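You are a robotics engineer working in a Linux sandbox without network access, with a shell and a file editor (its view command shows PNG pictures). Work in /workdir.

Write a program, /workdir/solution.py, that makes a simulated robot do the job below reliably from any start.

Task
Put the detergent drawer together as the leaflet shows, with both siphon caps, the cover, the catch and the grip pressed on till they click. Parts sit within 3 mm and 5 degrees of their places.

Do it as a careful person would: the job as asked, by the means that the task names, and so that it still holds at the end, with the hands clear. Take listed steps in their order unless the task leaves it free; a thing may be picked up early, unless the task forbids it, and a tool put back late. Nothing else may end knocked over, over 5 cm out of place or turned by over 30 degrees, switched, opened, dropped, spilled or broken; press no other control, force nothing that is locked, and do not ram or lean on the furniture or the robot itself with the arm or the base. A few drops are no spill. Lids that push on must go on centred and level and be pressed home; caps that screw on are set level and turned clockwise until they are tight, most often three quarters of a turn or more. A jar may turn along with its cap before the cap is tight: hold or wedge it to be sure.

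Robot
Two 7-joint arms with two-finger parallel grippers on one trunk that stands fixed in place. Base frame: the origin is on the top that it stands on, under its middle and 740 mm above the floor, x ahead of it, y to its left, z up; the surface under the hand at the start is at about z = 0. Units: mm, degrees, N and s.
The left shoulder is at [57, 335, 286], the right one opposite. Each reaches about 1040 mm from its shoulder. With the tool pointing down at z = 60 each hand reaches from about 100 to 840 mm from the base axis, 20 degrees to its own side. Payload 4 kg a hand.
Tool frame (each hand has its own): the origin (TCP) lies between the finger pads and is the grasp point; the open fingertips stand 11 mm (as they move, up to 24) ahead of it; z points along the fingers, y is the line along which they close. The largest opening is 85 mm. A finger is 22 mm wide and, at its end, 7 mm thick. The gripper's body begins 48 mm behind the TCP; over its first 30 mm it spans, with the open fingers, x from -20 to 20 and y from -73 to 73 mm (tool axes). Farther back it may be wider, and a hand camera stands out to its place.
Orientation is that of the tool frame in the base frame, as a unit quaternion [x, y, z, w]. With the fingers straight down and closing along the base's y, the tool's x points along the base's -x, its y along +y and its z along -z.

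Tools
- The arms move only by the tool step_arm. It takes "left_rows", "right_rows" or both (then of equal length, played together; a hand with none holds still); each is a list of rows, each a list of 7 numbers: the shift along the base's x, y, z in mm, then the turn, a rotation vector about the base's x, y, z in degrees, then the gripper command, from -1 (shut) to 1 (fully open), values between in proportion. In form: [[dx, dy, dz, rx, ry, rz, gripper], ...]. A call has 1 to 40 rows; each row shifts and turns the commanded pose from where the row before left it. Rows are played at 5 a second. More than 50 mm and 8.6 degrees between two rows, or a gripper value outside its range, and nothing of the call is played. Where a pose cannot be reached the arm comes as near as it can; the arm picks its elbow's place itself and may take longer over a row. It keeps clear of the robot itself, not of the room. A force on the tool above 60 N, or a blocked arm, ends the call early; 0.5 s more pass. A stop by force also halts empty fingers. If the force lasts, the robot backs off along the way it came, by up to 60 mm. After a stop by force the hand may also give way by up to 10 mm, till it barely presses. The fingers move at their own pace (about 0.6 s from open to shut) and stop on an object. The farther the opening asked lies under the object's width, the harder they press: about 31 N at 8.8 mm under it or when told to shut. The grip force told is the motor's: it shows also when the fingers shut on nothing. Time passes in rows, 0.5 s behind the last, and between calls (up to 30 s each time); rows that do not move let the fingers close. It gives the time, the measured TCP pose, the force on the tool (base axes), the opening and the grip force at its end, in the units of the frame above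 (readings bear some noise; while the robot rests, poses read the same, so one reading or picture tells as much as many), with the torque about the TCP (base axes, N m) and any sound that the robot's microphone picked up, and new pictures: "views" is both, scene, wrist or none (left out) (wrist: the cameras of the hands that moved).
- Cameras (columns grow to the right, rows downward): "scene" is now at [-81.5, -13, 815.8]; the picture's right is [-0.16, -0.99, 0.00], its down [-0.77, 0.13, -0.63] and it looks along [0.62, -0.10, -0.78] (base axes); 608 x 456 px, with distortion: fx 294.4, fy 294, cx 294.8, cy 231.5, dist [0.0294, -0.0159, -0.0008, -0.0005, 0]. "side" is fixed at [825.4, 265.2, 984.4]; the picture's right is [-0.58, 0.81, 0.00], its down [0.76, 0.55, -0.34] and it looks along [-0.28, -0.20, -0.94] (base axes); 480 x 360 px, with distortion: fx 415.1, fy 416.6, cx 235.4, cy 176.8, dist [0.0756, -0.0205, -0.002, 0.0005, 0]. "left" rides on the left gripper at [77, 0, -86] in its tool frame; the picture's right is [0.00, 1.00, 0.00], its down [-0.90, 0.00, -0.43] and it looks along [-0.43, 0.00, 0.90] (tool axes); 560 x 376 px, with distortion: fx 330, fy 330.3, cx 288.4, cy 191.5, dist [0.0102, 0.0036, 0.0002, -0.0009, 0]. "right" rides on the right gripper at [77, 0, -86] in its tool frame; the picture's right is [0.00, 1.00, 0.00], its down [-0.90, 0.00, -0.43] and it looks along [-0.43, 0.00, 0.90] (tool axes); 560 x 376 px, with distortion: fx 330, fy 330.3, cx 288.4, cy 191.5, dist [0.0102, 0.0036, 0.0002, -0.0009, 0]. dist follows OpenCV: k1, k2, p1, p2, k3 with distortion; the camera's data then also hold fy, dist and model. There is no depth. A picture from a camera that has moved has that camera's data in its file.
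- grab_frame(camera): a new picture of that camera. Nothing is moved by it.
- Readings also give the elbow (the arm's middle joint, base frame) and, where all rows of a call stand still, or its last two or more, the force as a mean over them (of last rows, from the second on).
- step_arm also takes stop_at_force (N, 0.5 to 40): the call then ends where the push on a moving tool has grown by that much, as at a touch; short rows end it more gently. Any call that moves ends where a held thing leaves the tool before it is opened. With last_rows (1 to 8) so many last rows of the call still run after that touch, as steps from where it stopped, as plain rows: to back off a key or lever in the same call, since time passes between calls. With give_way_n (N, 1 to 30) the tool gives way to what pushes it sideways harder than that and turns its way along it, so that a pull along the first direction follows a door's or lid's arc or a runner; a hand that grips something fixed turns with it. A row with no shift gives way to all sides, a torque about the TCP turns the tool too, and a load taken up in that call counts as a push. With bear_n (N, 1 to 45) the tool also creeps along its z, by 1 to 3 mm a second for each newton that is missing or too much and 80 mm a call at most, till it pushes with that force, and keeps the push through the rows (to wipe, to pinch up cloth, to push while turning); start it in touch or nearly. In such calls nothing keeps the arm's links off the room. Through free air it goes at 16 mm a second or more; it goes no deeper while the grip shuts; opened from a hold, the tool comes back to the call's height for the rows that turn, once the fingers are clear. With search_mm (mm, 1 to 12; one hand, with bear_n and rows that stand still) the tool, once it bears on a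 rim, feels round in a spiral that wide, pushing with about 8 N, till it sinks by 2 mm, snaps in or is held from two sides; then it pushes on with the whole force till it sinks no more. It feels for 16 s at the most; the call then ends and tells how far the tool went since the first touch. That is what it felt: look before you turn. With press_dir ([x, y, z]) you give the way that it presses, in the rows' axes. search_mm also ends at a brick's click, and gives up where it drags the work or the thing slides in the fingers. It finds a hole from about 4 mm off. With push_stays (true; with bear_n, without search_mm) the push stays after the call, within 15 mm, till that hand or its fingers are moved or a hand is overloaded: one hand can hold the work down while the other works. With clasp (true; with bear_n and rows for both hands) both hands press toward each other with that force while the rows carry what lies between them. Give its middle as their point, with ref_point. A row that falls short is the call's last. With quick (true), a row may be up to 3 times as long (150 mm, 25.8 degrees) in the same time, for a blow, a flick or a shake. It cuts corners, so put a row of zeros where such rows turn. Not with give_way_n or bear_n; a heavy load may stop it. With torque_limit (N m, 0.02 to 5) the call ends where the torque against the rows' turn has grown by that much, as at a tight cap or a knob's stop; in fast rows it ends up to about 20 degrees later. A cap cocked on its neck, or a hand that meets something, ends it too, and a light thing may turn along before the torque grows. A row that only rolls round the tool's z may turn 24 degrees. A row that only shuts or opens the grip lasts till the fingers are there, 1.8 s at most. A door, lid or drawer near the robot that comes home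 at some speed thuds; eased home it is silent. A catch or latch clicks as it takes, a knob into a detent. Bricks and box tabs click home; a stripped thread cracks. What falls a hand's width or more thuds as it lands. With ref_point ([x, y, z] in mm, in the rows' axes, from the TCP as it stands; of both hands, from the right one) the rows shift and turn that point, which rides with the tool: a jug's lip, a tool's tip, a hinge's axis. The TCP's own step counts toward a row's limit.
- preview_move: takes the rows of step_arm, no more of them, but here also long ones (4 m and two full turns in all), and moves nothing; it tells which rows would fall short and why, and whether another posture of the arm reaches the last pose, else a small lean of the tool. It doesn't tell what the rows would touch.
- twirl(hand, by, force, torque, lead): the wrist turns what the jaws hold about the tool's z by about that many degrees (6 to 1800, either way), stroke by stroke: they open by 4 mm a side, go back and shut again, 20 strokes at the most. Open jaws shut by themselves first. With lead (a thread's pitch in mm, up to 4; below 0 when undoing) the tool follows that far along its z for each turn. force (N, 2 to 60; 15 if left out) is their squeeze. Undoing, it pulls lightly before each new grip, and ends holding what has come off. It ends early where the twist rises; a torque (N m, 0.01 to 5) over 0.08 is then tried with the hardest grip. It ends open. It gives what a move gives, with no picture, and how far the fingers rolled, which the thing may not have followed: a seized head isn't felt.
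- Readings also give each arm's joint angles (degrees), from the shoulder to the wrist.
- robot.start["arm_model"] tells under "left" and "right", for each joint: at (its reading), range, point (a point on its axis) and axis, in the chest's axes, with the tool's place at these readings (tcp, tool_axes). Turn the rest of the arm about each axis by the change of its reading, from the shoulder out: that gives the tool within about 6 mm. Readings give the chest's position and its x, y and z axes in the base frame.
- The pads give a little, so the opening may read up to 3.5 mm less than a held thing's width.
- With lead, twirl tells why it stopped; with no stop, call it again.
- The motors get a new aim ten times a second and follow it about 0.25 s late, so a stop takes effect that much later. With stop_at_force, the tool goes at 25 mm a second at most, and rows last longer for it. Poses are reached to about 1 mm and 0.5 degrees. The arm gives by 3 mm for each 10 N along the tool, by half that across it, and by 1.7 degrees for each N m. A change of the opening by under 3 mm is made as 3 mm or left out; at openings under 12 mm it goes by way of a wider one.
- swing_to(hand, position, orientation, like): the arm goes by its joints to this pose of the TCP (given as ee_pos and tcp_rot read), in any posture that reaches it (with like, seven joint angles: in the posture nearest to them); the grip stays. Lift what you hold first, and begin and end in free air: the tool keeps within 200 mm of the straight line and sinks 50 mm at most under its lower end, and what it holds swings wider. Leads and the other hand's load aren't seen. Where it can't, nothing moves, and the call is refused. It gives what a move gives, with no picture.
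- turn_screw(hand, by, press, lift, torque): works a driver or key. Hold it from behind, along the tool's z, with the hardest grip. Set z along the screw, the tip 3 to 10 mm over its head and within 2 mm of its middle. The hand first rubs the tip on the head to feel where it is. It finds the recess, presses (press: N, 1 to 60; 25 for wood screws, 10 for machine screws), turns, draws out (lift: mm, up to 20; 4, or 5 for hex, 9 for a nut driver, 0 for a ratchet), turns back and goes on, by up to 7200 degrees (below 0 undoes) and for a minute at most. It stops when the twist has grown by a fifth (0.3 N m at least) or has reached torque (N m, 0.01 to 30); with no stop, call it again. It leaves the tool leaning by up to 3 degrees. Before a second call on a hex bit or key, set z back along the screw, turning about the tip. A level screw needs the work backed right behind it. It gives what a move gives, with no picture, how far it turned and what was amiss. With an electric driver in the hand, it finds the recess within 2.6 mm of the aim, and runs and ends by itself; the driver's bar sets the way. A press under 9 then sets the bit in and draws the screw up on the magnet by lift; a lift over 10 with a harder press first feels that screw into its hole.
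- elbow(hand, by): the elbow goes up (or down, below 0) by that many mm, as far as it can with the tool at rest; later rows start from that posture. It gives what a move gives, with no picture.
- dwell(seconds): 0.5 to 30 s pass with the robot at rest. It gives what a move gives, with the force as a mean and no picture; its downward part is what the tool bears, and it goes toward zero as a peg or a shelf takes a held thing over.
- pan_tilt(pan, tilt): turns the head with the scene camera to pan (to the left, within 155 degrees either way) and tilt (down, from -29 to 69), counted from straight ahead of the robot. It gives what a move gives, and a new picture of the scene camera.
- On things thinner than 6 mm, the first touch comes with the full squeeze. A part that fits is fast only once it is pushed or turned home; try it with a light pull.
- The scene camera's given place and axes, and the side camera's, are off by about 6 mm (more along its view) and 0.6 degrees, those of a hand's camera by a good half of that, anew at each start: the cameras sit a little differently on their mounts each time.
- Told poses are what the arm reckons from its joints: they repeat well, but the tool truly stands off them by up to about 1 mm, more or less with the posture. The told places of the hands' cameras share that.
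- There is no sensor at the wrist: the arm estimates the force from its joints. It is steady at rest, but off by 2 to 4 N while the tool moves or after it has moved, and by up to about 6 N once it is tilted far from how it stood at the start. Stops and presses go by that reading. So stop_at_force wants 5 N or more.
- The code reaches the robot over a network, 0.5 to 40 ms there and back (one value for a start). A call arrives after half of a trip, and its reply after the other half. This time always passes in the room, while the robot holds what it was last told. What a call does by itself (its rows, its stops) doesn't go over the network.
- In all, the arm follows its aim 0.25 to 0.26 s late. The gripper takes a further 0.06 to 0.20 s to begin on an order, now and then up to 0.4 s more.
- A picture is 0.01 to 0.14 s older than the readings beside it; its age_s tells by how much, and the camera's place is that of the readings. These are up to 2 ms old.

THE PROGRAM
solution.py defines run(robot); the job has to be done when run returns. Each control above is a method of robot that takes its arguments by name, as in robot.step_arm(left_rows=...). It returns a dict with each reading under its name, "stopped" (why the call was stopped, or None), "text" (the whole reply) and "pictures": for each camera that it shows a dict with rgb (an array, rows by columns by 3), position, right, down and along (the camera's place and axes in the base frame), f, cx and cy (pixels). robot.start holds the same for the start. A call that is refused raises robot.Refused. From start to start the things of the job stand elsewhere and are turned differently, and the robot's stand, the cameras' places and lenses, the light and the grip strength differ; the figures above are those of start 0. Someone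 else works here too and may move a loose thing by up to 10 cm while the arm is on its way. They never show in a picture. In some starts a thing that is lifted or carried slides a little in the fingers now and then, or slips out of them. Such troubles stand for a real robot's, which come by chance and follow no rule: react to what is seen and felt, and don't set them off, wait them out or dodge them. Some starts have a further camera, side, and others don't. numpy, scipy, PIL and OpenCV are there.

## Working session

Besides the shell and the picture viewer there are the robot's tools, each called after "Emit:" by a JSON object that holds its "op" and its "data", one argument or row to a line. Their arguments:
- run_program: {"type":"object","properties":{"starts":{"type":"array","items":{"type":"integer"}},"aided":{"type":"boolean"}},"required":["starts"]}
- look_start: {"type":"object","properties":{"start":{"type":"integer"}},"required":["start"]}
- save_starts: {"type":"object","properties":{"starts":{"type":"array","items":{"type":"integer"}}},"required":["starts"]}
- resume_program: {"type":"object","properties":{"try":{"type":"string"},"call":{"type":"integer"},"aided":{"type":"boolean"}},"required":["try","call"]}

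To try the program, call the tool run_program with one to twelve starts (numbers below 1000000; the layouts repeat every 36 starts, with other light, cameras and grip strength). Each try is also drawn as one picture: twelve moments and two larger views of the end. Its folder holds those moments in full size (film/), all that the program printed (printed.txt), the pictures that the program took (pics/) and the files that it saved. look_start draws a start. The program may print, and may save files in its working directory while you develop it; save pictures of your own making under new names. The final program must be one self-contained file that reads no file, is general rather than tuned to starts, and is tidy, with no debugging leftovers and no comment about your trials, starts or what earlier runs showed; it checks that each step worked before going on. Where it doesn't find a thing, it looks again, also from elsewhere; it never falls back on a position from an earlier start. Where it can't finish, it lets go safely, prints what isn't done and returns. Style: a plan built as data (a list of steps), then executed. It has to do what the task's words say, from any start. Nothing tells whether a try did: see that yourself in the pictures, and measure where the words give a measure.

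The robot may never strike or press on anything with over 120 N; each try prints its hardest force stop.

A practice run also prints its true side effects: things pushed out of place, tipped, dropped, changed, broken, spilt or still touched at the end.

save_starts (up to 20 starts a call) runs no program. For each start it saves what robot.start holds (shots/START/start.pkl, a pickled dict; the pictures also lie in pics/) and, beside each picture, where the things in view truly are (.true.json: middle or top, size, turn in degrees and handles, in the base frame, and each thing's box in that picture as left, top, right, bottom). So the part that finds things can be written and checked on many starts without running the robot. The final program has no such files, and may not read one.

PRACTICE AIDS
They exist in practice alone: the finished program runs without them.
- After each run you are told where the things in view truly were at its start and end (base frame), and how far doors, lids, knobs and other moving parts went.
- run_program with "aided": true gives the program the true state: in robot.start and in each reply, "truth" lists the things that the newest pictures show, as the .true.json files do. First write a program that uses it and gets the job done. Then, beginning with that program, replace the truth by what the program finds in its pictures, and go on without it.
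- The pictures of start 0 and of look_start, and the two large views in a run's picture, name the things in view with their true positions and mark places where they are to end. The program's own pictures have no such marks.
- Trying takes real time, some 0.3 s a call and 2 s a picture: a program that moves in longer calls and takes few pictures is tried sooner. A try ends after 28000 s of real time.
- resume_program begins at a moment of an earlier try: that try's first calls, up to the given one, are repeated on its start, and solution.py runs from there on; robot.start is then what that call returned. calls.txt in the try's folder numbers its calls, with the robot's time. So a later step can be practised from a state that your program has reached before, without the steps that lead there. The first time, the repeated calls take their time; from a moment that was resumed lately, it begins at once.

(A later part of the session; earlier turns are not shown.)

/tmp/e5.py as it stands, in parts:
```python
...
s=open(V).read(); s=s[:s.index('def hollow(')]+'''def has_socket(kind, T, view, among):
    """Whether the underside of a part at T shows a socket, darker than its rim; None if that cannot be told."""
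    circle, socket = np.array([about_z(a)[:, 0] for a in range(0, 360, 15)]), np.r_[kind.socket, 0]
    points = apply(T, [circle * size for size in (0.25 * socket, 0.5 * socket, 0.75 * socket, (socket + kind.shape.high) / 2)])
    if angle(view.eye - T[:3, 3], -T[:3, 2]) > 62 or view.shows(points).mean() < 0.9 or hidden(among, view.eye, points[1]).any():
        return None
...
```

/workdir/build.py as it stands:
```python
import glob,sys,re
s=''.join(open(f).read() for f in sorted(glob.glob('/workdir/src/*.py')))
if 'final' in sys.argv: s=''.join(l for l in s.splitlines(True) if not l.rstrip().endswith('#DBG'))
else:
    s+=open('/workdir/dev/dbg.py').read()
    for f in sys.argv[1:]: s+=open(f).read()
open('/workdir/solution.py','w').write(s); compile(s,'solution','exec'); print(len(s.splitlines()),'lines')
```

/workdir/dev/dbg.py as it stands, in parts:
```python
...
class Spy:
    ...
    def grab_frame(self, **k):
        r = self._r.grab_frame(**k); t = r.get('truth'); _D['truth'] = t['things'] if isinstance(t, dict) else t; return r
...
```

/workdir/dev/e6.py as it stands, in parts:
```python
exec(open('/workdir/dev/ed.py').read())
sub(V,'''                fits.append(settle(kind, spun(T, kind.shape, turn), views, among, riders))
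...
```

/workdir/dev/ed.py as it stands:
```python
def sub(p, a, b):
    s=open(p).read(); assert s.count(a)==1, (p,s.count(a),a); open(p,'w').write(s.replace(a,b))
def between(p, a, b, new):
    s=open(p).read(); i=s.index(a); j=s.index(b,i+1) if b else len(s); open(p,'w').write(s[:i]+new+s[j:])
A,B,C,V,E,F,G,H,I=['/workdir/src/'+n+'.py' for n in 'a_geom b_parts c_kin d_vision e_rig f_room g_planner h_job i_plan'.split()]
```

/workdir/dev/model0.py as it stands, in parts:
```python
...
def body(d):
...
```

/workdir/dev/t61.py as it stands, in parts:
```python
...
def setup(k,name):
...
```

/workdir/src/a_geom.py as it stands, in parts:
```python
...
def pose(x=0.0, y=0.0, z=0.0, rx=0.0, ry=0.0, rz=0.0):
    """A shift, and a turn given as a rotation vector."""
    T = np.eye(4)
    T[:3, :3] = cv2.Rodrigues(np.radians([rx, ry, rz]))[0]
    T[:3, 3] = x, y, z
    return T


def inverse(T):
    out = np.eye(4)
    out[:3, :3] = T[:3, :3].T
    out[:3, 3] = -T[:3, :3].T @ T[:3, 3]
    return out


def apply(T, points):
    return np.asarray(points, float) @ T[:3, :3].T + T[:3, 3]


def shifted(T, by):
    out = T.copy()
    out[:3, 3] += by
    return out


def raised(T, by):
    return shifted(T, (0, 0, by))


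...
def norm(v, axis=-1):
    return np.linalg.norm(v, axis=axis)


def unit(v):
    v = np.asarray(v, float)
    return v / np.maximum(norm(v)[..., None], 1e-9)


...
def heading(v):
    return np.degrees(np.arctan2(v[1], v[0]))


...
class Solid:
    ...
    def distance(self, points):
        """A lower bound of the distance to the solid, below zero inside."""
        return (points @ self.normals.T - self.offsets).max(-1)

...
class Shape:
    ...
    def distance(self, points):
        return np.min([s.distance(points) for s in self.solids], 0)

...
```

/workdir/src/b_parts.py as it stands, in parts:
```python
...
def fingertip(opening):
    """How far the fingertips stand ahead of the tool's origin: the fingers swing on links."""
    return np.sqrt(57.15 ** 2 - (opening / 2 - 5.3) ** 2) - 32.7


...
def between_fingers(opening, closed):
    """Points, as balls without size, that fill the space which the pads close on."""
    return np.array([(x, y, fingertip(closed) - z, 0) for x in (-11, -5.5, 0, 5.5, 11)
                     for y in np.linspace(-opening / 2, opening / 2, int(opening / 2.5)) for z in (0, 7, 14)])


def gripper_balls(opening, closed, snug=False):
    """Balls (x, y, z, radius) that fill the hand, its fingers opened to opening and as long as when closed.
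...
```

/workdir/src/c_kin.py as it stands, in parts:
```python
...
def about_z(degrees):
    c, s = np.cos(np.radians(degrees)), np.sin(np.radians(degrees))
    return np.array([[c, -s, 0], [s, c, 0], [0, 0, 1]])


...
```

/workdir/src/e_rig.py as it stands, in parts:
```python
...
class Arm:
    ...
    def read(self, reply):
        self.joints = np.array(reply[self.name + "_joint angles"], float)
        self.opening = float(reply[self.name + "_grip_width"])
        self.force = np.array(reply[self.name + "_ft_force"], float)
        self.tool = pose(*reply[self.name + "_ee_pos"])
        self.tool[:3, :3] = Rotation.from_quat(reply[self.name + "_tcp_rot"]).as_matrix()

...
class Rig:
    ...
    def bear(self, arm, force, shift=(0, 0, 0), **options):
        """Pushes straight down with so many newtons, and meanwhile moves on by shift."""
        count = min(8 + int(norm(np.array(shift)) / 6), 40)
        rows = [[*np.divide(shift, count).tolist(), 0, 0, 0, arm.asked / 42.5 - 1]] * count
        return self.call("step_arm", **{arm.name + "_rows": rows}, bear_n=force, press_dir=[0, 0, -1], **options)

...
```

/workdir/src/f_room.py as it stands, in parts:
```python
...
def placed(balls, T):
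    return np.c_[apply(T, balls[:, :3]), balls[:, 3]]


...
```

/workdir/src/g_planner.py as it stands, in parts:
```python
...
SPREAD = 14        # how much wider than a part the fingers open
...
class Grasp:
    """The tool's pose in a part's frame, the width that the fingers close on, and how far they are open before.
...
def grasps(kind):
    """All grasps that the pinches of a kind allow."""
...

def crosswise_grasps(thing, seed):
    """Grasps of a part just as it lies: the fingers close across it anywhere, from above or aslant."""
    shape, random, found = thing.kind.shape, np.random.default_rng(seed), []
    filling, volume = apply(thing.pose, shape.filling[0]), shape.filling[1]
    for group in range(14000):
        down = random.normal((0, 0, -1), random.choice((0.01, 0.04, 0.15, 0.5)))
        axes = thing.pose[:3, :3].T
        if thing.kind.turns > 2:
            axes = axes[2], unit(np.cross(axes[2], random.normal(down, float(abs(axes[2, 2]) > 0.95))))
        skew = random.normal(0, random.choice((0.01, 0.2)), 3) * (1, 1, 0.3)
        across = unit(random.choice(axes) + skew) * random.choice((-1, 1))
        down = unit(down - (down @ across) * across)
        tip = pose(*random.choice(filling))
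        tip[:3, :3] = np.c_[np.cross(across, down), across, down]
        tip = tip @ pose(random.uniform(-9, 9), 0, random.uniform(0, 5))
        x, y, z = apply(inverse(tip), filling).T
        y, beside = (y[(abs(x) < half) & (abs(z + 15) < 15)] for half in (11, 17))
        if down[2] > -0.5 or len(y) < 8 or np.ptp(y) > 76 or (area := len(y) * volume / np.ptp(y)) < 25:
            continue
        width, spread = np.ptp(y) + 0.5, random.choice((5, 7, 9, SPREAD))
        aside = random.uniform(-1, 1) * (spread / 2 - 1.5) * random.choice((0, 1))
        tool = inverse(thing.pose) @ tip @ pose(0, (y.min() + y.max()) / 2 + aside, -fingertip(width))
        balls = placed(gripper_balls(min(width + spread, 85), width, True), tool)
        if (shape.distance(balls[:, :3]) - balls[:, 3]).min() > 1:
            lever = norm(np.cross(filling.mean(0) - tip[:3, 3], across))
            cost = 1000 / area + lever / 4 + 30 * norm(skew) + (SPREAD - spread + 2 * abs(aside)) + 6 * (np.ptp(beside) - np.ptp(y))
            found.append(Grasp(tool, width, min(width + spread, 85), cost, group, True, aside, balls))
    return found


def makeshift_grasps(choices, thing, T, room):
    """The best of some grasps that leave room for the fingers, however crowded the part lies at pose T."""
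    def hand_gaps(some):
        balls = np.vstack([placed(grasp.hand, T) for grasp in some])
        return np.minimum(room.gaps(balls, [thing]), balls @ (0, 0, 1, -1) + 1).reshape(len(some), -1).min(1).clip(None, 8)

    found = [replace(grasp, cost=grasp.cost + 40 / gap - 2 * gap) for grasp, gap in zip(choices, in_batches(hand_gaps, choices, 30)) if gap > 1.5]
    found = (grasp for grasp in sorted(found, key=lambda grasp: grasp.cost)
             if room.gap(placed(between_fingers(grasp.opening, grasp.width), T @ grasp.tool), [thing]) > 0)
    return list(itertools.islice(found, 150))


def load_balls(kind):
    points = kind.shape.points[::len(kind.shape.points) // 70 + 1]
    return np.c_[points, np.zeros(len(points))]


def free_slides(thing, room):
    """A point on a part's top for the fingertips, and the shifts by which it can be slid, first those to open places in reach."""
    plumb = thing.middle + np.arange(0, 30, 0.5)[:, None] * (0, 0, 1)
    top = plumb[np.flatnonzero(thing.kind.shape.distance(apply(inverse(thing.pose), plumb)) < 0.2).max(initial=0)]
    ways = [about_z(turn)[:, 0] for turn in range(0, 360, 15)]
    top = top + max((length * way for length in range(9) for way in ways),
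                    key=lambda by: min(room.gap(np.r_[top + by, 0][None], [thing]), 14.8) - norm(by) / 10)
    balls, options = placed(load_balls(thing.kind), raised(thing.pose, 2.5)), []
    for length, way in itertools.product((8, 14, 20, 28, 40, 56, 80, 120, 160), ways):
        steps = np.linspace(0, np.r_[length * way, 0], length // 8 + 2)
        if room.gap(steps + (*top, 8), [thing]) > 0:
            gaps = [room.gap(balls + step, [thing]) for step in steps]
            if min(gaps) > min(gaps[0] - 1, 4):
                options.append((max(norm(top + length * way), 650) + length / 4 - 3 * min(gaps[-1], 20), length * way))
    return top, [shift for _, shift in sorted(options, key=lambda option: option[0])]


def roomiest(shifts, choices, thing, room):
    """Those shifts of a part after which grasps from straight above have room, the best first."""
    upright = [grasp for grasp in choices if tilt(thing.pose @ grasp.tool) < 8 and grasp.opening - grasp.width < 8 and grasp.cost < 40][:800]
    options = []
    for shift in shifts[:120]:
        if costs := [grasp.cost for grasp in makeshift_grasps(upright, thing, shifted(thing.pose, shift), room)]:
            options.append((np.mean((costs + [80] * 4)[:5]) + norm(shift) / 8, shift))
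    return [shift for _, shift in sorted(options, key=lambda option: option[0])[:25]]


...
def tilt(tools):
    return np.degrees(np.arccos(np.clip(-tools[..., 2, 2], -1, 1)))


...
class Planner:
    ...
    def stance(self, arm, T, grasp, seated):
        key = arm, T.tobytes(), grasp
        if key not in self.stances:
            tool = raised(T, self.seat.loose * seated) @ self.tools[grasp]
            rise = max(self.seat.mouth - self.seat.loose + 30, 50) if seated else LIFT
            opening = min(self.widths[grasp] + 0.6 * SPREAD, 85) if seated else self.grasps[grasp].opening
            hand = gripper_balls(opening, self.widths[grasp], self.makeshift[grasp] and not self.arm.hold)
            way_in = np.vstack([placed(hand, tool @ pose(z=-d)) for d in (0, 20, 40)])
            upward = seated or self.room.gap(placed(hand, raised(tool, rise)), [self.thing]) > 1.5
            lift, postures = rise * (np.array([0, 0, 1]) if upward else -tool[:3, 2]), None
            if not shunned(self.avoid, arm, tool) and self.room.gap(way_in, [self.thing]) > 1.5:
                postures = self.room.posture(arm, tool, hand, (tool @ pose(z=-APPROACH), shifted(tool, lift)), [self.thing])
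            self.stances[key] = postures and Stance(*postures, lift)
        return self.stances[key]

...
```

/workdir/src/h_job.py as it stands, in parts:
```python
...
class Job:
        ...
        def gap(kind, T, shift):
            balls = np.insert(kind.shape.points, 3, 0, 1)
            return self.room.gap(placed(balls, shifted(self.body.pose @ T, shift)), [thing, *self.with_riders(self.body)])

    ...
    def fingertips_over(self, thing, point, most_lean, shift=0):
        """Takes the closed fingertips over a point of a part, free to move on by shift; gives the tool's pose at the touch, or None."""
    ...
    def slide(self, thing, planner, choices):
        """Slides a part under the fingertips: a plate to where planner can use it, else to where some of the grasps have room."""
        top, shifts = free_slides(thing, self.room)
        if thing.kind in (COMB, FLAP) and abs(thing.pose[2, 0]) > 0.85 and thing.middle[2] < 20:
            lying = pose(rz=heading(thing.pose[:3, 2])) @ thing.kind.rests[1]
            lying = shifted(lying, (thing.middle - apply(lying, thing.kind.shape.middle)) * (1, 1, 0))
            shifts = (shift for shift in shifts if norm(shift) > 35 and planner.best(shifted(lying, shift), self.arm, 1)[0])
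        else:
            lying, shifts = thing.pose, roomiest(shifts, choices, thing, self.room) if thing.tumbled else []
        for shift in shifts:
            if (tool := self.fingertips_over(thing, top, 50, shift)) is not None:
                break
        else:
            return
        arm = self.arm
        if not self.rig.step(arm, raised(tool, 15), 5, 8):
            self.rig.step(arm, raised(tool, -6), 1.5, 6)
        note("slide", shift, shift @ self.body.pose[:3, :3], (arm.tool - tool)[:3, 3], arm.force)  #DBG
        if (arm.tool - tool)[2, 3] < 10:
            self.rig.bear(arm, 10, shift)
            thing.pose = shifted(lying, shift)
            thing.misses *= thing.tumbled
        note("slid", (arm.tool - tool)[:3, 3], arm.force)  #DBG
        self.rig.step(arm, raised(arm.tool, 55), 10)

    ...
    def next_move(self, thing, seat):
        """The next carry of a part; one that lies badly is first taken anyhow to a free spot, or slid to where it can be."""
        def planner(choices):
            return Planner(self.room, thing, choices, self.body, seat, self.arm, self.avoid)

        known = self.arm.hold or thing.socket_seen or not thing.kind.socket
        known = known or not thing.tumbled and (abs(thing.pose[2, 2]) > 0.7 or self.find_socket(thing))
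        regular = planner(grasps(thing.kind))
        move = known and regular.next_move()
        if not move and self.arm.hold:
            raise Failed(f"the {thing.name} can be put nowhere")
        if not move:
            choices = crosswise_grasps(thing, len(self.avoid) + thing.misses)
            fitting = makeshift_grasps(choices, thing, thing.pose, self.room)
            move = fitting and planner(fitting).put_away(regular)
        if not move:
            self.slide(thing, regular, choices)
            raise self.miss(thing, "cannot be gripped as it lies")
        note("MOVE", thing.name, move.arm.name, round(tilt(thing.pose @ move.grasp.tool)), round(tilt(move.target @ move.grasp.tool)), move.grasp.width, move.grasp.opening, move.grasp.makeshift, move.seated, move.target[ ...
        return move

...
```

```bash
cd /workdir && cat > /tmp/e.py <<'EOF'
exec(open('/workdir/dev/ed.py').read())
between(G,"def crosswise_grasps(","def makeshift_grasps(",'''def crosswise_grasps(thing, seed, squeeze):
    """Grasps of a part just as it lies: the fingers close across it anywhere, from above or aslant.

    Their hands count as slimmer by squeeze, which comes off the clearance that they keep.
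    """
    shape, random, found, rounded = thing.kind.shape, np.random.default_rng(seed), [], thing.kind.turns > 2
    filling, volume = apply(thing.pose, shape.filling[0]), shape.filling[1]
    spine = apply(thing.pose, np.linspace((0, 0, 3), (0, 0, shape.high[2] - 3), 12))
    for group in range(20000 if rounded else 12000):
        down = random.normal((0, 0, -1), random.choice((0.01, 0.04, 0.15, 0.5)))
        axes = thing.pose[:3, :3].T
        if rounded:
            axes = axes[2], unit(np.cross(axes[2], random.normal(down, float(abs(axes[2, 2]) > 0.95))))
        skew = random.normal(0, random.choice((0.01, 0.2)), 3) * (1, 1, 0.3 + 0.7 * rounded)
        across = unit(random.choice(axes) + skew) * random.choice((-1, 1))
        down = unit(down - (down @ across) * across)
        tip = pose(*random.choice(filling))
        tip[:3, :3] = np.c_[np.cross(across, down), across, down]
        tip = tip @ pose(random.uniform(-9, 9), 0, random.uniform(0, 5))
        x, _, z = apply(inverse(tip), spine).T
        if down[2] > -0.5 or rounded and abs(across @ axes[0]) < 0.7 and not ((abs(x) < 9) & (z < -1.5)).any():
            continue
        x, y, z = apply(inverse(tip), filling).T
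        y, beside = (y[(abs(x) < half) & (abs(z + 15) < 15)] for half in (11, 17))
        if len(y) < 8 or np.ptp(y) > 76 or (area := len(y) * volume / np.ptp(y)) < 25:
            continue
        width, spread = np.ptp(y) + 0.5, random.choice((5, 7, 9, SPREAD))
        opening, aside = min(width + spread, 85), random.uniform(-1, 1) * (spread / 2 - 1.5) * random.choice((0, 1))
        tool = inverse(thing.pose) @ tip @ pose(0, (y.min() + y.max()) / 2 + aside, -fingertip(width))
        hand = gripper_balls(opening, width, snug=True)
        if (shape.distance(apply(tool, hand[:, :3])) - hand[:, 3]).min() > 1:
            lever = norm(np.cross(filling.mean(0) - tip[:3, 3], across))
            cost = 1000 / area + lever / 4 + 30 * norm(skew) + (SPREAD - spread + 2 * abs(aside)) + 6 * (np.ptp(beside) - np.ptp(y))
            found.append(Grasp(tool, width, opening, cost, group, True, aside, hand - (0, 0, 0, squeeze)))
    return found


''')
sub(G,"np.vstack([placed(grasp.hand, T) for grasp in some])","np.vstack([placed(grasp.hand, T @ grasp.tool) for grasp in some])")
sub(G,'''            opening = min(self.widths[grasp] + 0.6 * SPREAD, 85) if seated else self.grasps[grasp].opening
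            hand = gripper_balls(opening, self.widths[grasp], self.makeshift[grasp] and not self.arm.hold)
''','''            opening = min(self.widths[grasp] + 0.6 * SPREAD, 85) if seated else self.grasps[grasp].opening
            hand = gripper_balls(opening, self.widths[grasp]) if self.grasps[grasp].hand is None else self.grasps[grasp].hand
''')
sub(B,'''    """Points, as balls without size, that fill the space which the pads close on."""
    return np.array([(x, y, fingertip(closed) - z, 0) for x in (-11, -5.5, 0, 5.5, 11)
                     for y in np.linspace(-opening / 2, opening / 2, int(opening / 2.5)) for z in (0, 7, 14)])
''','''    """Points, as balls without size, that fill the space through which the pads close."""
    return np.array([(x, side * y, fingertip(closed) - z, 0) for x in (-11, -5.5, 0, 5.5, 11) for side in (-1, 1)
                     for y in np.arange(closed / 2 - 2, opening / 2, 2) for z in (0, 7, 14)])
''')
between(G,"def free_slides(","def roomiest(",'''def rolls(thing):
    return thing.kind.turns > 2 and abs(thing.pose[2, 2]) < 0.3


def free_slides(thing, room):
    """A point on a part's top for the fingertips, and the shifts that it can be slid or rolled by, first those to open places."""
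    plumb = thing.middle + np.arange(0, 30, 0.5)[:, None] * (0, 0, 1)
    top = plumb[np.flatnonzero(thing.kind.shape.distance(apply(inverse(thing.pose), plumb)) < 0.2).max(initial=0)]
    ways, lengths = [about_z(turn)[:, 0] for turn in range(0, 360, 15)], (8, 14, 20, 28, 40, 56, 80, 120, 160)
    top = top + max((length * way for length in range(9) for way in ways),
                    key=lambda by: min(room.gap(np.r_[top + by, 0][None], [thing]), 14.8) - norm(by) / 10)
    if rolls(thing):
        ways, lengths = [about_z(heading(thing.pose[:3, 2]) + turn)[:, 0] for turn in (-90, 90)], range(3, 46, 2)
    balls, options = placed(load_balls(thing.kind), raised(thing.pose, 2.5)), []
    for length, way in itertools.product(lengths, ways):
        steps = np.linspace(0, np.r_[length * way, 0], length // 8 + 2)
        if room.gap(steps + (*top, 8), [thing]) > 0:
            gaps = [room.gap(balls + step, [thing]) for step in steps]
            if min(gaps) > min(gaps[0] - 1, 4) - 1.5 * rolls(thing):
                options.append((max(norm(top + length * way), 650) + length / 4 - 3 * min(gaps[-1], 20), length * way))
    return top, [shift for _, shift in sorted(options, key=lambda option: option[0])]


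''')
sub(H,'''        for shift in shifts:
            if (tool := self.fingertips_over(thing, top, 50, shift)) is not None:
''','''        for shift in shifts:
            stroke = unit(shift) * min(2 * norm(shift) + 2, 26) if rolls(thing) else shift
            if (tool := self.fingertips_over(thing, top, 50, stroke)) is not None:
''')
sub(H,'''            self.rig.bear(arm, 10, shift)
            thing.pose = shifted(lying, shift)
''','''            self.rig.bear(arm, 10, stroke)
            thing.pose = shifted(lying, stroke / (1 + rolls(thing)))
''')
sub(H,"choices = crosswise_grasps(thing, len(self.avoid) + thing.misses)","choices = crosswise_grasps(thing, len(self.avoid) + thing.misses, np.clip(0.6 * (thing.misses - 2), 0, 1.8))")
EOF
python /tmp/e.py && cat > dev/t64.py <<'EOF'
exec(open('/workdir/dev/t61.py').read().split("def one")[0])
CASES=[('release catch',(77.08,13.5),(-0.14,.99),1),('release catch',(84.2,22.2),(-.38,.92),1),('release catch',(42,16.7),(-.22,.98),1),('release catch',(86,47),(.11,.99),1),('release catch',(33,15),(.27,.96),1),
 ('second siphon cap',(-65.6,51.5),(-1,.02),1),('second siphon cap',(-60.5,43),(.99,-.15),1),('first siphon cap',(99.2,51.2),(1,0),0),('first siphon cap',(-108,20),(1,0),0),('first siphon cap',(-87.8,16.6),(1,.03),1),('first siphon cap',(96.5,25),(.22,.98),1),('first siphon cap',(-108,52),(1,0),0),('second siphon cap',(-60.5,13.5),(-.99,-.14),1),('second siphon cap',(-19,40),(1,0),0)]
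def one(a):
    k,(name,xy,ax,i)=a; job,th,seat,r,_,c,L=setup(k,name); t=time.time(); out=[]
    T=pose(rz=heading(ax))@th.kind.rests[i]; th.pose=job.body.pose@shifted(T,np.r_[xy,4.2]-apply(T,th.kind.shape.middle)*(1,1,0))
    def go(arm,j,o=None): job.arm=arm
    job.go=go
    def step(arm,goal,*a): arm.tool=goal
    job.rig.step=step; job.rig.bear=lambda arm,f,s:out.append(('stroke',(s@job.body.pose[:3,:3])[:2].round().tolist()))
    for n in range(1,7):
        th.misses=n
        try: m=job.next_move(th,seat); out.append(('ok',round(tilt(th.pose@m.grasp.tool)),round(m.grasp.width),round(m.grasp.opening-m.grasp.width),round(m.grasp.cost))); break
        except Failed: out.append('-')
    return name,xy,i,out,round(time.time()-t)
if __name__=='__main__':
    with multiprocessing.Pool(2) as p:
        for x in p.imap(one,list(enumerate(CASES))): print(x,flush=True)
EOF
OMP_NUM_THREADS=1 timeout 578 python dev/t64.py
```

```text
('release catch', (77.08, 13.5), 1, ['-', '-', '-', '-', '-', '-'], 252)
('release catch', (84.2, 22.2), 1, [('ok', 1, 20, 9, 52)], 33)
('release catch', (42, 16.7), 1, ['-', '-', '-', '-', '-', '-'], 154)
('release catch', (86, 47), 1, ['-', '-', '-', '-', ('stroke', [8.0, -1.0]), '-', '-'], 162)
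('release catch', (33, 15), 1, ['-', '-', '-', '-', '-', '-'], 150)
('second siphon cap', (-65.6, 51.5), 1, ['-', '-', '-', '-', '-', '-'], 163)
('second siphon cap', (-60.5, 43), 1, ['-', '-', '-', '-', '-', '-'], 145)
('first siphon cap', (99.2, 51.2), 0, [('stroke', [-2.0, -20.0]), '-', ('ok', 0, 18, 5, 11)], 44)
```

```bash
cd /workdir && cat dev/probe.py; sed -n '455,466p' runs/039_start4/calls.txt | cut -c1-200; ls runs/039_start4 | grep -v "^[vo][0-9]" | tr '\n' ' '
```

```text
def _probe(self):
    B = self.body.pose
    for yaw0, at, ops in ((0, (25, 31.5), (14, 24, 31, 34)), (90, (-10, -31.5), (0,))):
      for op in ops:
        for arm, flip in itertools.product(self.rig.arms, (0, 180)):
            tool = self.body.pose @ pose(*at, 55) @ pose(rz=yaw0 + flip) @ pose(ry=180) @ pose(z=-fingertip(op))
            ps = self.room.posture(arm, raised(tool, 30), gripper_balls(op, op))
            if ps: break
        self.go(arm, ps[0], op)
        B0 = self.body.pose; self.measure_body(self.view(arm)); tool = self.body.pose @ inverse(B0) @ tool
        self.rig.step(arm, tool)
        st = self.rig.step(arm, raised(tool, -55), 1.5, 6)
        note('PROBE', op, arm.opening, st, (inverse(self.body.pose) @ arm.tool @ pose(z=fingertip(op)))[:3, 3], arm.force)
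        self.view(arm); self.rig.step(arm, raised(tool, 30), 5)
PLAN[:] = [PLAN[0], (_probe,), PLAN[-1]]
455 1014.3 s grab_frame
456 1019.8 s swing_to
457 1020.8 s dwell
458 1020.9 s grab_frame
459 1052.2 s step_arm
460 1057.1 s swing_to
461 1059.5 s step_arm
462 1063.1 s step_arm
463 1065.4 s step_arm
464 1067.1 s step_arm
465 1069.6 s swing_to
466 1070.9 s swing_to
calls.txt film film.png log.txt pics printed.txt room.pkl solution.py tumbled019.pkl tumbled035.pkl tumbled039.pkl tumbled043.pkl tumbled053.pkl tumbled057.pkl tumbled061.pkl tumbled070.pkl tumbled087.pkl tumbled100.pkl tumbled104.pkl tumbled108.pkl tumbled112.pkl tumbled116.pkl 
```

```bash
cd /workdir && cat > solution.py <<'EOF'
import numpy as np
def run(robot):
    r = robot.start
    a = min(('left', 'right'), key=lambda n: r[n + '_ee_pos'][2])
    def step(rows, **k):
        return robot.step_arm(**{a + '_rows': [[*map(float, x), 0, 0, 0, -1] for x in rows]}, **k)
    def truth():
        t = robot.grab_frame(camera=a)['truth']; t = t['things'] if isinstance(t, dict) else t
        return [np.array([x['centre'] for x in t if n in x['name']][0], float) for n in ('body', 'catch')]
    def goto(p):
        r = step([(0, 0, 0)]); d = p - np.array(r[a + '_ee_pos']); return step([d / 3] * 3)
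    home = np.array(r[a + '_ee_pos']); b0, c0 = truth(); way = np.array([np.cos(np.radians(-71)), np.sin(np.radians(-71)), 0])
    way = np.array([0.95, -0.3, 0]); sign = 1
    for mode, N in (('bear', 3), ('bear', 3), ('bear', 5), ('bear', 5), ('bear', 2), ('bear', 2), ('plain', 1), ('plain', 1), ('plain', 2), ('plain', 2), ('bear', 10), ('bear', 10)):
        b, c = truth(); r = goto(home + (c - c0) * (1, 1, 0)); f0 = np.array(r[a + '_ft_force'])
        r = step([(0, 0, -1.5)] * 15, stop_at_force=6); p = np.array(r[a + '_ee_pos']); f1 = r[a + '_ft_force']
        if mode == 'bear': r = step([way * sign * 1.2] * 10, bear_n=N, press_dir=[0, 0, -1])
        else: r = step([(0, 0, -N / 2)] * 2 + [way * sign * 1.2] * 10)
        q, f2 = np.array(r[a + '_ee_pos']), r[a + '_ft_force']
        step([(0, 0, 8)] * 2); b1, c1 = truth()
        print(mode, N, 'free', f0, 'touch', (p - home).round(1), f1, 'moved', (q - p).round(1), f2, 'body', b1 - b, 'catch', c1 - c)
        sign = -sign
EOF
```

```text
(no output)
```

Emit:
{"op": "resume_program", "data": {
  "try": "039_start4",
  "call": 461,
  "aided": true
}}

```text
start 4: the program ran to its end; ended at 1166 s after 85 calls; force stops 0; side effects: none; picture: runs/040_start4/film.png
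truly, at the start (base frame, mm): detergent drawer body middle [515.0, 134.0, 26.0], turned -98.0 degrees; liquid flap middle [656.0, 73.0, 38.0], turned -164.0 degrees; powder comb middle [704.0, 87.0, 38.0], turned -164.0 degrees; drawer front panel middle [329.0, 110.0, 40.0], turned -13.0 degrees; siphon cap middle [682.0, -92.0, 9.0], turned 161.0 degrees; siphon cap middle [385.0, -70.0, 9.0], turned 94.0 degrees; softener cover middle [553.0, -93.0, 13.0], turned 144.0 degrees; release catch middle [233.0, -69.0, 10.0], turned 118.0 degrees; drawer grip middle [199.0, -167.0, 8.0], turned -124.0 degrees; slotted drying stand middle [680.0, 80.0, 9.0], turned -164.0 degrees; detergent drawer leaflet middle [556.0, -326.0, 133.0], turned -170.0 degrees
truly, at the end (base frame, mm): detergent drawer body middle [467.0, 190.0, 26.0], turned -111.0 degrees; liquid flap middle [656.0, 73.0, 38.0], turned -164.0 degrees; powder comb middle [704.0, 87.0, 38.0], turned -164.0 degrees; drawer front panel middle [329.0, 110.0, 40.0], turned -13.0 degrees; siphon cap middle [509.0, 212.0, 24.0], turned 158.0 degrees; siphon cap middle [458.0, 82.0, 13.0], turned -110.0 degrees; softener cover middle [519.0, 239.0, 58.0], turned -111.0 degrees; release catch middle [455.0, 112.0, 16.0], turned -109.0 degrees; drawer grip middle [199.0, -167.0, 8.0], turned -124.0 degrees; slotted drying stand middle [680.0, 80.0, 9.0], turned -164.0 degrees; medium bamboo cane middle [865.0, 0.0, 17.0], turned 180.0 degrees; detergent drawer leaflet middle [556.0, -326.0, 133.0], turned -170.0 degrees
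bear 3 free [-0.1 -0.2  0.7] touch [ -0.1  -0.8 -16.8] [-0.2, -1.7, 1.7] moved [11.9 -3.6  1.1] [-0.4, -0.3, 4.1] body [0. 0. 0.] catch [0. 0. 0.]
bear 3 free [-1.2 -2.3 -0.8] touch [ -0.2   0.2 -16.8] [-2.0, 0.1, -0.2] moved [-9.8  4.  -2.1] [0.7, -0.4, 3.2] body [-6. -1.  0.] catch [-9. -1.  0.]
bear 5 free [-1.1 -1.  -0.4] touch [ -8.5  -1.  -17.2] [0.5, -0.5, -0.6] moved [11.6 -3.5  0.9] [-2.8, -1.1, 5.0] body [1. 0. 0.] catch [0. 0. 0.]
bear 5 free [-0.4 -2.4  0.7] touch [ -8.5  -1.6 -17.2] [0.0, -0.3, 0.1] moved [-9.6  3.9 -0.7] [0.0, -1.8, 4.1] body [-7. -1.  0.] catch [-10.  -1.   0.]
bear 2 free [-0.4 -3.5 -0.5] touch [-18.5  -2.4 -17.1] [-1.7, -0.3, -0.6] moved [10.8 -3.6  1. ] [-1.3, -0.6, 2.1] body [0. 0. 0.] catch [-2.  1.  0.]
bear 2 free [ 0.2 -2.8 -2. ] touch [-20.9  -1.3 -17.2] [-1.0, -1.4, -0.1] moved [-10.6   3.6  -0.5] [-0.1, -3.1, 2.3] body [-9.  2.  0.] catch [-13.   2.   0.]
plain 1 free [ 0.4 -1.1 -1. ] touch [-33.2   1.1 -17.4] [-0.4, -0.1, -1.5] moved [11.2 -3.9  1.1] [-1.4, 0.6, 2.7] body [0. 0. 0.] catch [-2.  1.  0.]
plain 1 free [ 1.2 -2.2 -1.2] touch [-35.4   1.5 -17.2] [-1.2, -1.2, 0.2] moved [-10.8   3.7  -0.5] [-0.2, -1.2, 2.3] body [-10.   3.   0.] catch [-15.   2.   0.]
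plain 2 free [-0.7 -1.7 -0.7] touch [-50.7   3.6 -17.1] [-0.6, 1.5, -0.5] moved [12.3 -3.8  0.7] [-1.5, 2.0, 5.3] body [-1. -1.  0.] catch [-2.  1.  0.]
plain 2 free [-2.6 -1.4 -1.3] touch [-52.4   5.1  -2. ] [-1.9, 0.3, -1.9] moved [-11.3   3.7  -2.2] [-1.0, -0.4, -0.6] body [-8.  3.  0.] catch [-13.   4.   0.]
bear 10 free [ 1.1 -1.7 -1.3] touch [-66.    9.1 -17.3] [-1.7, -1.5, 0.1] moved [11.7 -4.3  0.2] [-2.4, 1.5, 6.8] body [ 4. -3.  0.] catch [ 7. -3.  0.]
bear 10 free [-3.1 -0.3 -1.8] touch [-59.    6.9 -17.5] [-1.4, -0.5, 2.1] moved [-5.9  1.2 -0.5] [4.9, -2.2, 10.3] body [-10.   3.   0.] catch [-14.   3.   0.]
```

```bash
cd /workdir && mkdir -p bak/src_14 && cp src/*.py bak/src_14/ && python build.py
```

```text
2178 lines
```

Emit:
{"op": "run_program", "data": {
  "starts": [96,97,99,100,101,102,103,104,105,106,107,108]
}}

```text
start 96: the program ran to its end; ended at 572 s after 315 calls; force stops 0; side effects: none; picture: runs/041_start96/film.png
truly, at the start (base frame, mm): detergent drawer body middle [503.0, 147.0, 26.0], turned -51.0 degrees; liquid flap middle [701.0, 95.0, 38.0], turned 170.0 degrees; powder comb middle [751.0, 86.0, 38.0], turned 170.0 degrees; drawer front panel middle [266.0, 201.0, 40.0], turned -147.0 degrees; siphon cap middle [715.0, -63.0, 9.0], turned -143.0 degrees; siphon cap middle [775.0, -73.0, 9.0], turned -150.0 degrees; softener cover middle [533.0, -77.0, 13.0], turned -92.0 degrees; release catch middle [325.0, 75.0, 10.0], turned -125.0 degrees; drawer grip middle [305.0, -116.0, 8.0], turned -80.0 degrees; detergent drawer leaflet middle [522.0, -269.0, 133.0], turned 175.0 degrees; slotted drying stand middle [726.0, 91.0, 9.0], turned 170.0 degrees
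truly, at the end (base frame, mm): detergent drawer body middle [504.0, 149.0, 26.0], turned -50.0 degrees; liquid flap middle [507.0, 98.0, 37.0], turned 130.0 degrees; powder comb middle [433.0, 186.0, 37.0], turned 130.0 degrees; drawer front panel middle [586.0, 51.0, 41.0], turned -50.0 degrees; siphon cap middle [470.0, 240.0, 24.0], turned 33.0 degrees; siphon cap middle [505.0, 197.0, 24.0], turned -150.0 degrees; softener cover middle [487.0, 219.0, 58.0], turned -50.0 degrees; release catch middle [564.0, 127.0, 50.0], turned 94.0 degrees; drawer grip middle [589.0, 48.0, 79.0], turned 130.0 degrees

start 97: the program ran to its end; ended at 642 s after 343 calls; force stops 0; side effects: none; picture: runs/041_start97/film.png
truly, at the start (base frame, mm): detergent drawer body middle [580.0, 185.0, 26.0], turned -126.0 degrees; liquid flap middle [778.0, 76.0, 38.0], turned 173.0 degrees; powder comb middle [828.0, 70.0, 38.0], turned 173.0 degrees; drawer front panel middle [373.0, 19.0, 40.0], turned 179.0 degrees; siphon cap middle [602.0, -35.0, 9.0], turned -47.0 degrees; siphon cap middle [699.0, -64.0, 9.0], turned -106.0 degrees; softener cover middle [276.0, 20.0, 13.0], turned 14.0 degrees; release catch middle [634.0, -83.0, 10.0], turned -90.0 degrees; drawer grip middle [444.0, -11.0, 8.0], turned 78.0 degrees; detergent drawer leaflet middle [501.0, -310.0, 133.0], turned -176.0 degrees
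truly, at the end (base frame, mm): detergent drawer body middle [585.0, 183.0, 26.0], turned -127.0 degrees; liquid flap middle [535.0, 169.0, 37.0], turned -127.0 degrees; powder comb middle [605.0, 261.0, 37.0], turned -127.0 degrees; drawer front panel middle [508.0, 81.0, 41.0], turned -127.0 degrees; siphon cap middle [665.0, 238.0, 24.0], turned 128.0 degrees; siphon cap middle [632.0, 193.0, 24.0], turned 143.0 degrees; softener cover middle [649.0, 215.0, 58.0], turned 53.0 degrees; release catch middle [576.0, 120.0, 50.0], turned 157.0 degrees; drawer grip middle [506.0, 77.0, 79.0], turned 53.0 degrees

start 99: the program ran to its end; ended at 605 s after 334 calls; force stops 0; side effects: none; picture: runs/041_start99/film.png
truly, at the start (base frame, mm): detergent drawer body middle [624.0, 219.0, 26.0], turned -155.0 degrees; liquid flap middle [689.0, 7.0, 38.0], turned -154.0 degrees; powder comb middle [733.0, 29.0, 38.0], turned -154.0 degrees; drawer front panel middle [317.0, 98.0, 40.0], turned 151.0 degrees; siphon cap middle [730.0, -175.0, 9.0], turned -175.0 degrees; siphon cap middle [742.0, -105.0, 9.0], turned -151.0 degrees; softener cover middle [243.0, -49.0, 13.0], turned -1.0 degrees; release catch middle [506.0, -115.0, 10.0], turned 150.0 degrees; drawer grip middle [545.0, 43.0, 8.0], turned 166.0 degrees; detergent drawer leaflet middle [550.0, -324.0, 133.0], turned 173.0 degrees; slotted drying stand middle [711.0, 18.0, 9.0], turned -154.0 degrees
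truly, at the end (base frame, mm): detergent drawer body middle [626.0, 218.0, 26.0], turned -154.0 degrees; liquid flap middle [575.0, 228.0, 37.0], turned -154.0 degrees; powder comb middle [679.0, 278.0, 37.0], turned -154.0 degrees; drawer front panel middle [511.0, 163.0, 41.0], turned -154.0 degrees; siphon cap middle [672.0, 206.0, 24.0], turned 104.0 degrees; siphon cap middle [723.0, 230.0, 24.0], turned -139.0 degrees; softener cover middle [697.0, 218.0, 58.0], turned 26.0 degrees; release catch middle [589.0, 166.0, 50.0], turned 71.0 degrees; drawer grip middle [508.0, 161.0, 79.0], turned -154.0 degrees

start 100: the program ran to its end; ended at 552 s after 321 calls; force stops 0; side effects: none; picture: runs/041_start100/film.png
truly, at the start (base frame, mm): detergent drawer body middle [522.0, 115.0, 26.0], turned -73.0 degrees; liquid flap middle [666.0, 5.0, 38.0], turned 174.0 degrees; powder comb middle [716.0, 0.0, 38.0], turned 174.0 degrees; drawer front panel middle [233.0, 114.0, 40.0], turned -50.0 degrees; siphon cap middle [595.0, -167.0, 9.0], turned 130.0 degrees; siphon cap middle [443.0, -123.0, 9.0], turned -122.0 degrees; softener cover middle [559.0, -89.0, 13.0], turned -171.0 degrees; release catch middle [359.0, 43.0, 10.0], turned 25.0 degrees; drawer grip middle [264.0, -109.0, 8.0], turned -100.0 degrees; detergent drawer leaflet middle [483.0, -329.0, 133.0], turned -173.0 degrees
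truly, at the end (base frame, mm): detergent drawer body middle [522.0, 117.0, 26.0], turned -74.0 degrees; liquid flap middle [503.0, 69.0, 37.0], turned 106.0 degrees; powder comb middle [471.0, 179.0, 37.0], turned -74.0 degrees; drawer front panel middle [557.0, -6.0, 41.0], turned -74.0 degrees; siphon cap middle [542.0, 160.0, 24.0], turned 107.0 degrees; siphon cap middle [527.0, 214.0, 24.0], turned -171.0 degrees; softener cover middle [534.0, 187.0, 58.0], turned -74.0 degrees; release catch middle [568.0, 72.0, 50.0], turned 41.0 degrees; drawer grip middle [558.0, -10.0, 79.0], turned -74.0 degrees

start 101: the program ran to its end; ended at 606 s after 332 calls; force stops 0; side effects: none; picture: runs/041_start101/film.png
truly, at the start (base frame, mm): detergent drawer body middle [254.0, 409.0, 26.0], turned 142.0 degrees; liquid flap middle [534.0, 397.0, 38.0], turned -121.0 degrees; powder comb middle [560.0, 440.0, 38.0], turned -121.0 degrees; drawer front panel middle [162.0, 90.0, 40.0], turned -96.0 degrees; siphon cap middle [487.0, 223.0, 9.0], turned 83.0 degrees; siphon cap middle [298.0, 111.0, 9.0], turned -33.0 degrees; softener cover middle [340.0, 206.0, 13.0], turned -136.0 degrees; release catch middle [355.0, 486.0, 10.0], turned -37.0 degrees; drawer grip middle [442.0, 159.0, 8.0], turned 111.0 degrees; detergent drawer leaflet middle [573.0, 60.0, 133.0], turned -132.0 degrees; medium bamboo cane middle [611.0, 541.0, 17.0], turned -135.0 degrees; slotted drying stand middle [547.0, 418.0, 9.0], turned -121.0 degrees; thick bamboo cane middle [643.0, 572.0, 19.0], turned -135.0 degrees; thin bamboo cane middle [674.0, 603.0, 16.0], turned -135.0 degrees; cane rest middle [689.0, 619.0, 7.0], turned -135.0 degrees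; thin bamboo cane middle [705.0, 635.0, 16.0], turned -135.0 degrees
truly, at the end (base frame, mm): detergent drawer body middle [253.0, 409.0, 26.0], turned 143.0 degrees; liquid flap middle [240.0, 458.0, 37.0], turned -37.0 degrees; powder comb middle [332.0, 389.0, 37.0], turned -37.0 degrees; drawer front panel middle [152.0, 486.0, 41.0], turned 143.0 degrees; siphon cap middle [263.0, 362.0, 24.0], turned -29.0 degrees; siphon cap middle [308.0, 329.0, 24.0], turned 52.0 degrees; softener cover middle [286.0, 345.0, 58.0], turned -37.0 degrees; release catch middle [190.0, 418.0, 50.0], turned -74.0 degrees; drawer grip middle [148.0, 489.0, 79.0], turned 143.0 degrees

start 102: the program ran to its end; ended at 562 s after 311 calls; force stops 0; side effects: none; picture: runs/041_start102/film.png
truly, at the start (base frame, mm): detergent drawer body middle [568.0, 140.0, 26.0], turned 122.0 degrees; liquid flap middle [739.0, 96.0, 38.0], turned 170.0 degrees; powder comb middle [788.0, 87.0, 38.0], turned 170.0 degrees; drawer front panel middle [246.0, 90.0, 40.0], turned -136.0 degrees; siphon cap middle [693.0, -60.0, 9.0], turned 119.0 degrees; siphon cap middle [769.0, -43.0, 9.0], turned -156.0 degrees; softener cover middle [587.0, -108.0, 13.0], turned -52.0 degrees; release catch middle [299.0, -148.0, 10.0], turned 70.0 degrees; drawer grip middle [415.0, -121.0, 8.0], turned 64.0 degrees; detergent drawer leaflet middle [556.0, -326.0, 133.0], turned 178.0 degrees
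truly, at the end (base frame, mm): detergent drawer body middle [572.0, 137.0, 26.0], turned 122.0 degrees; liquid flap middle [578.0, 188.0, 37.0], turned 122.0 degrees; powder comb middle [638.0, 90.0, 37.0], turned 122.0 degrees; drawer front panel middle [504.0, 245.0, 41.0], turned 122.0 degrees; siphon cap middle [593.0, 42.0, 24.0], turned -148.0 degrees; siphon cap middle [564.0, 90.0, 24.0], turned 123.0 degrees; softener cover middle [579.0, 66.0, 58.0], turned -58.0 degrees; release catch middle [516.0, 168.0, 50.0], turned 179.0 degrees; drawer grip middle [502.0, 249.0, 79.0], turned 122.0 degrees

start 103: the program ran to its end; ended at 587 s after 319 calls; force stops 0; side effects: none; picture: runs/041_start103/film.png
truly, at the start (base frame, mm): detergent drawer body middle [575.0, 181.0, 26.0], turned 85.0 degrees; liquid flap middle [771.0, -5.0, 38.0], turned 166.0 degrees; powder comb middle [820.0, -17.0, 38.0], turned 166.0 degrees; drawer front panel middle [369.0, 22.0, 40.0], turned -168.0 degrees; siphon cap middle [715.0, 88.0, 9.0], turned 151.0 degrees; siphon cap middle [670.0, 5.0, 9.0], turned 109.0 degrees; softener cover middle [564.0, -107.0, 13.0], turned 164.0 degrees; release catch middle [479.0, -29.0, 10.0], turned 167.0 degrees; drawer grip middle [433.0, -145.0, 8.0], turned -32.0 degrees; detergent drawer leaflet middle [495.0, -332.0, 133.0], turned 173.0 degrees
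truly, at the end (base frame, mm): detergent drawer body middle [575.0, 177.0, 26.0], turned 85.0 degrees; liquid flap middle [610.0, 215.0, 37.0], turned -95.0 degrees; powder comb middle [601.0, 100.0, 37.0], turned -95.0 degrees; drawer front panel middle [586.0, 304.0, 41.0], turned 85.0 degrees; siphon cap middle [541.0, 144.0, 24.0], turned -110.0 degrees; siphon cap middle [537.0, 88.0, 24.0], turned 70.0 degrees; softener cover middle [539.0, 116.0, 58.0], turned -95.0 degrees; release catch middle [549.0, 235.0, 50.0], turned -98.0 degrees; drawer grip middle [586.0, 309.0, 79.0], turned 85.0 degrees

start 104: the program ran to its end; ended at 591 s after 326 calls; force stops 0; side effects: none; picture: runs/041_start104/film.png
truly, at the start (base frame, mm): detergent drawer body middle [394.0, 138.0, 26.0], turned 72.0 degrees; liquid flap middle [640.0, -4.0, 38.0], turned -162.0 degrees; powder comb middle [688.0, 12.0, 38.0], turned -162.0 degrees; drawer front panel middle [170.0, 59.0, 40.0], turned 24.0 degrees; siphon cap middle [666.0, -184.0, 9.0], turned 153.0 degrees; siphon cap middle [637.0, -97.0, 9.0], turned -61.0 degrees; softener cover middle [313.0, -88.0, 13.0], turned -177.0 degrees; release catch middle [255.0, 1.0, 10.0], turned 167.0 degrees; drawer grip middle [198.0, -81.0, 8.0], turned 168.0 degrees; detergent drawer leaflet middle [342.0, -339.0, 133.0], turned -174.0 degrees; slotted drying stand middle [664.0, 4.0, 9.0], turned -162.0 degrees
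truly, at the end (base frame, mm): detergent drawer body middle [398.0, 141.0, 26.0], turned 72.0 degrees; liquid flap middle [440.0, 170.0, 37.0], turned -108.0 degrees; powder comb middle [405.0, 60.0, 37.0], turned -108.0 degrees; drawer front panel middle [437.0, 262.0, 41.0], turned 72.0 degrees; siphon cap middle [357.0, 116.0, 24.0], turned -25.0 degrees; siphon cap middle [340.0, 63.0, 24.0], turned -108.0 degrees; softener cover middle [349.0, 89.0, 58.0], turned -108.0 degrees; release catch middle [385.0, 203.0, 50.0], turned 119.0 degrees; drawer grip middle [438.0, 266.0, 79.0], turned -108.0 degrees

start 105: the program ran to its end; ended at 663 s after 355 calls; force stops 0; side effects: none; picture: runs/041_start105/film.png
truly, at the start (base frame, mm): detergent drawer body middle [522.0, 153.0, 26.0], turned -135.0 degrees; liquid flap middle [795.0, 72.0, 38.0], turned -157.0 degrees; powder comb middle [841.0, 92.0, 38.0], turned -157.0 degrees; drawer front panel middle [344.0, 132.0, 40.0], turned -11.0 degrees; siphon cap middle [450.0, -146.0, 9.0], turned -52.0 degrees; siphon cap middle [666.0, -114.0, 9.0], turned -136.0 degrees; softener cover middle [537.0, -58.0, 13.0], turned -160.0 degrees; release catch middle [505.0, -150.0, 10.0], turned -107.0 degrees; drawer grip middle [367.0, -94.0, 8.0], turned -151.0 degrees; detergent drawer leaflet middle [470.0, -302.0, 133.0], turned 175.0 degrees
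truly, at the end (base frame, mm): detergent drawer body middle [523.0, 150.0, 26.0], turned -135.0 degrees; liquid flap middle [472.0, 142.0, 37.0], turned -135.0 degrees; powder comb middle [554.0, 224.0, 37.0], turned -135.0 degrees; drawer front panel middle [434.0, 59.0, 41.0], turned -135.0 degrees; siphon cap middle [611.0, 193.0, 24.0], turned 142.0 degrees; siphon cap middle [571.0, 153.0, 24.0], turned -105.0 degrees; softener cover middle [591.0, 173.0, 58.0], turned -135.0 degrees; release catch middle [506.0, 88.0, 50.0], turned -154.0 degrees; drawer grip middle [430.0, 56.0, 79.0], turned -135.0 degrees

start 106: the program ran to its end; ended at 636 s after 362 calls; force stops 0; side effects: none; picture: runs/041_start106/film.png
truly, at the start (base frame, mm): detergent drawer body middle [270.0, 505.0, 26.0], turned -99.0 degrees; liquid flap middle [453.0, 608.0, 38.0], turned -162.0 degrees; powder comb middle [501.0, 624.0, 38.0], turned -162.0 degrees; drawer front panel middle [281.0, 299.0, 40.0], turned 137.0 degrees; siphon cap middle [638.0, 540.0, 9.0], turned 167.0 degrees; siphon cap middle [525.0, 423.0, 9.0], turned 93.0 degrees; softener cover middle [417.0, 314.0, 13.0], turned 30.0 degrees; release catch middle [372.0, 182.0, 10.0], turned 121.0 degrees; drawer grip middle [285.0, 188.0, 8.0], turned 166.0 degrees; slotted drying stand middle [477.0, 616.0, 9.0], turned -162.0 degrees; detergent drawer leaflet middle [568.0, 168.0, 133.0], turned -140.0 degrees; medium bamboo cane middle [611.0, 683.0, 17.0], turned -135.0 degrees; thick bamboo cane middle [642.0, 714.0, 19.0], turned -135.0 degrees; thin bamboo cane middle [674.0, 745.0, 16.0], turned -135.0 degrees; cane rest middle [689.0, 760.0, 7.0], turned -135.0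 degrees; thin bamboo cane middle [705.0, 776.0, 16.0], turned -135.0 degrees
truly, at the end (base frame, mm): detergent drawer body middle [273.0, 507.0, 26.0], turned -99.0 degrees; liquid flap middle [235.0, 472.0, 37.0], turned -99.0 degrees; powder comb middle [253.0, 585.0, 37.0], turned -99.0 degrees; drawer front panel middle [253.0, 381.0, 41.0], turned -99.0 degrees; siphon cap middle [309.0, 538.0, 24.0], turned 28.0 degrees; siphon cap middle [318.0, 593.0, 24.0], turned -22.0 degrees; softener cover middle [314.0, 566.0, 58.0], turned 81.0 degrees; release catch middle [295.0, 447.0, 50.0], turned -117.0 degrees; drawer grip middle [252.0, 376.0, 79.0], turned -100.0 degrees

start 107: the program ran to its end; ended at 626 s after 354 calls; force stops 0; side effects: none; picture: runs/041_start107/film.png
truly, at the start (base frame, mm): detergent drawer body middle [392.0, 148.0, 26.0], turned -133.0 degrees; liquid flap middle [629.0, -33.0, 38.0], turned 162.0 degrees; powder comb middle [677.0, -49.0, 38.0], turned 162.0 degrees; drawer front panel middle [166.0, 135.0, 40.0], turned 178.0 degrees; siphon cap middle [662.0, -188.0, 9.0], turned 152.0 degrees; siphon cap middle [647.0, 111.0, 9.0], turned 147.0 degrees; softener cover middle [317.0, -124.0, 13.0], turned -169.0 degrees; release catch middle [560.0, 64.0, 10.0], turned -12.0 degrees; drawer grip middle [181.0, 0.0, 8.0], turned -157.0 degrees; detergent drawer leaflet middle [390.0, -329.0, 133.0], turned -169.0 degrees; slotted drying stand middle [653.0, -41.0, 9.0], turned 162.0 degrees; medium bamboo cane middle [765.0, 0.0, 17.0], turned 180.0 degrees; bee hotel roof middle [845.0, -160.0, 16.0], turned 180.0 degrees
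truly, at the end (base frame, mm): detergent drawer body middle [396.0, 151.0, 26.0], turned -133.0 degrees; liquid flap middle [345.0, 142.0, 37.0], turned -133.0 degrees; powder comb middle [423.0, 226.0, 37.0], turned -132.0 degrees; drawer front panel middle [309.0, 57.0, 41.0], turned -132.0 degrees; siphon cap middle [481.0, 198.0, 24.0], turned 104.0 degrees; siphon cap middle [443.0, 156.0, 24.0], turned -117.0 degrees; softener cover middle [462.0, 177.0, 58.0], turned -133.0 degrees; release catch middle [381.0, 88.0, 50.0], turned -69.0 degrees; drawer grip middle [306.0, 54.0, 79.0], turned -132.0 degrees

start 108: the program ran to its end; ended at 618 s after 329 calls; force stops 0; side effects: none; picture: runs/041_start108/film.png
truly, at the start (base frame, mm): detergent drawer body middle [510.0, 105.0, 26.0], turned -97.0 degrees; liquid flap middle [700.0, -2.0, 38.0], turned -168.0 degrees; powder comb middle [749.0, 8.0, 38.0], turned -168.0 degrees; drawer front panel middle [274.0, 81.0, 40.0], turned 164.0 degrees; siphon cap middle [657.0, 189.0, 9.0], turned -102.0 degrees; siphon cap middle [857.0, -26.0, 9.0], turned 92.0 degrees; softener cover middle [624.0, -134.0, 13.0], turned 126.0 degrees; release catch middle [346.0, -134.0, 10.0], turned -19.0 degrees; drawer grip middle [371.0, 73.0, 8.0], turned -24.0 degrees; detergent drawer leaflet middle [455.0, -337.0, 133.0], turned 173.0 degrees; slotted drying stand middle [725.0, 3.0, 9.0], turned -168.0 degrees
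truly, at the end (base frame, mm): detergent drawer body middle [501.0, 113.0, 26.0], turned -101.0 degrees; liquid flap middle [463.0, 79.0, 37.0], turned -101.0 degrees; powder comb middle [485.0, 192.0, 37.0], turned -101.0 degrees; drawer front panel middle [477.0, -12.0, 41.0], turned -101.0 degrees; siphon cap middle [539.0, 143.0, 24.0], turned -93.0 degrees; siphon cap middle [549.0, 198.0, 24.0], turned -117.0 degrees; softener cover middle [544.0, 170.0, 58.0], turned 79.0 degrees; release catch middle [521.0, 53.0, 50.0], turned -62.0 degrees; drawer grip middle [476.0, -16.0, 79.0], turned -101.0 degrees
```

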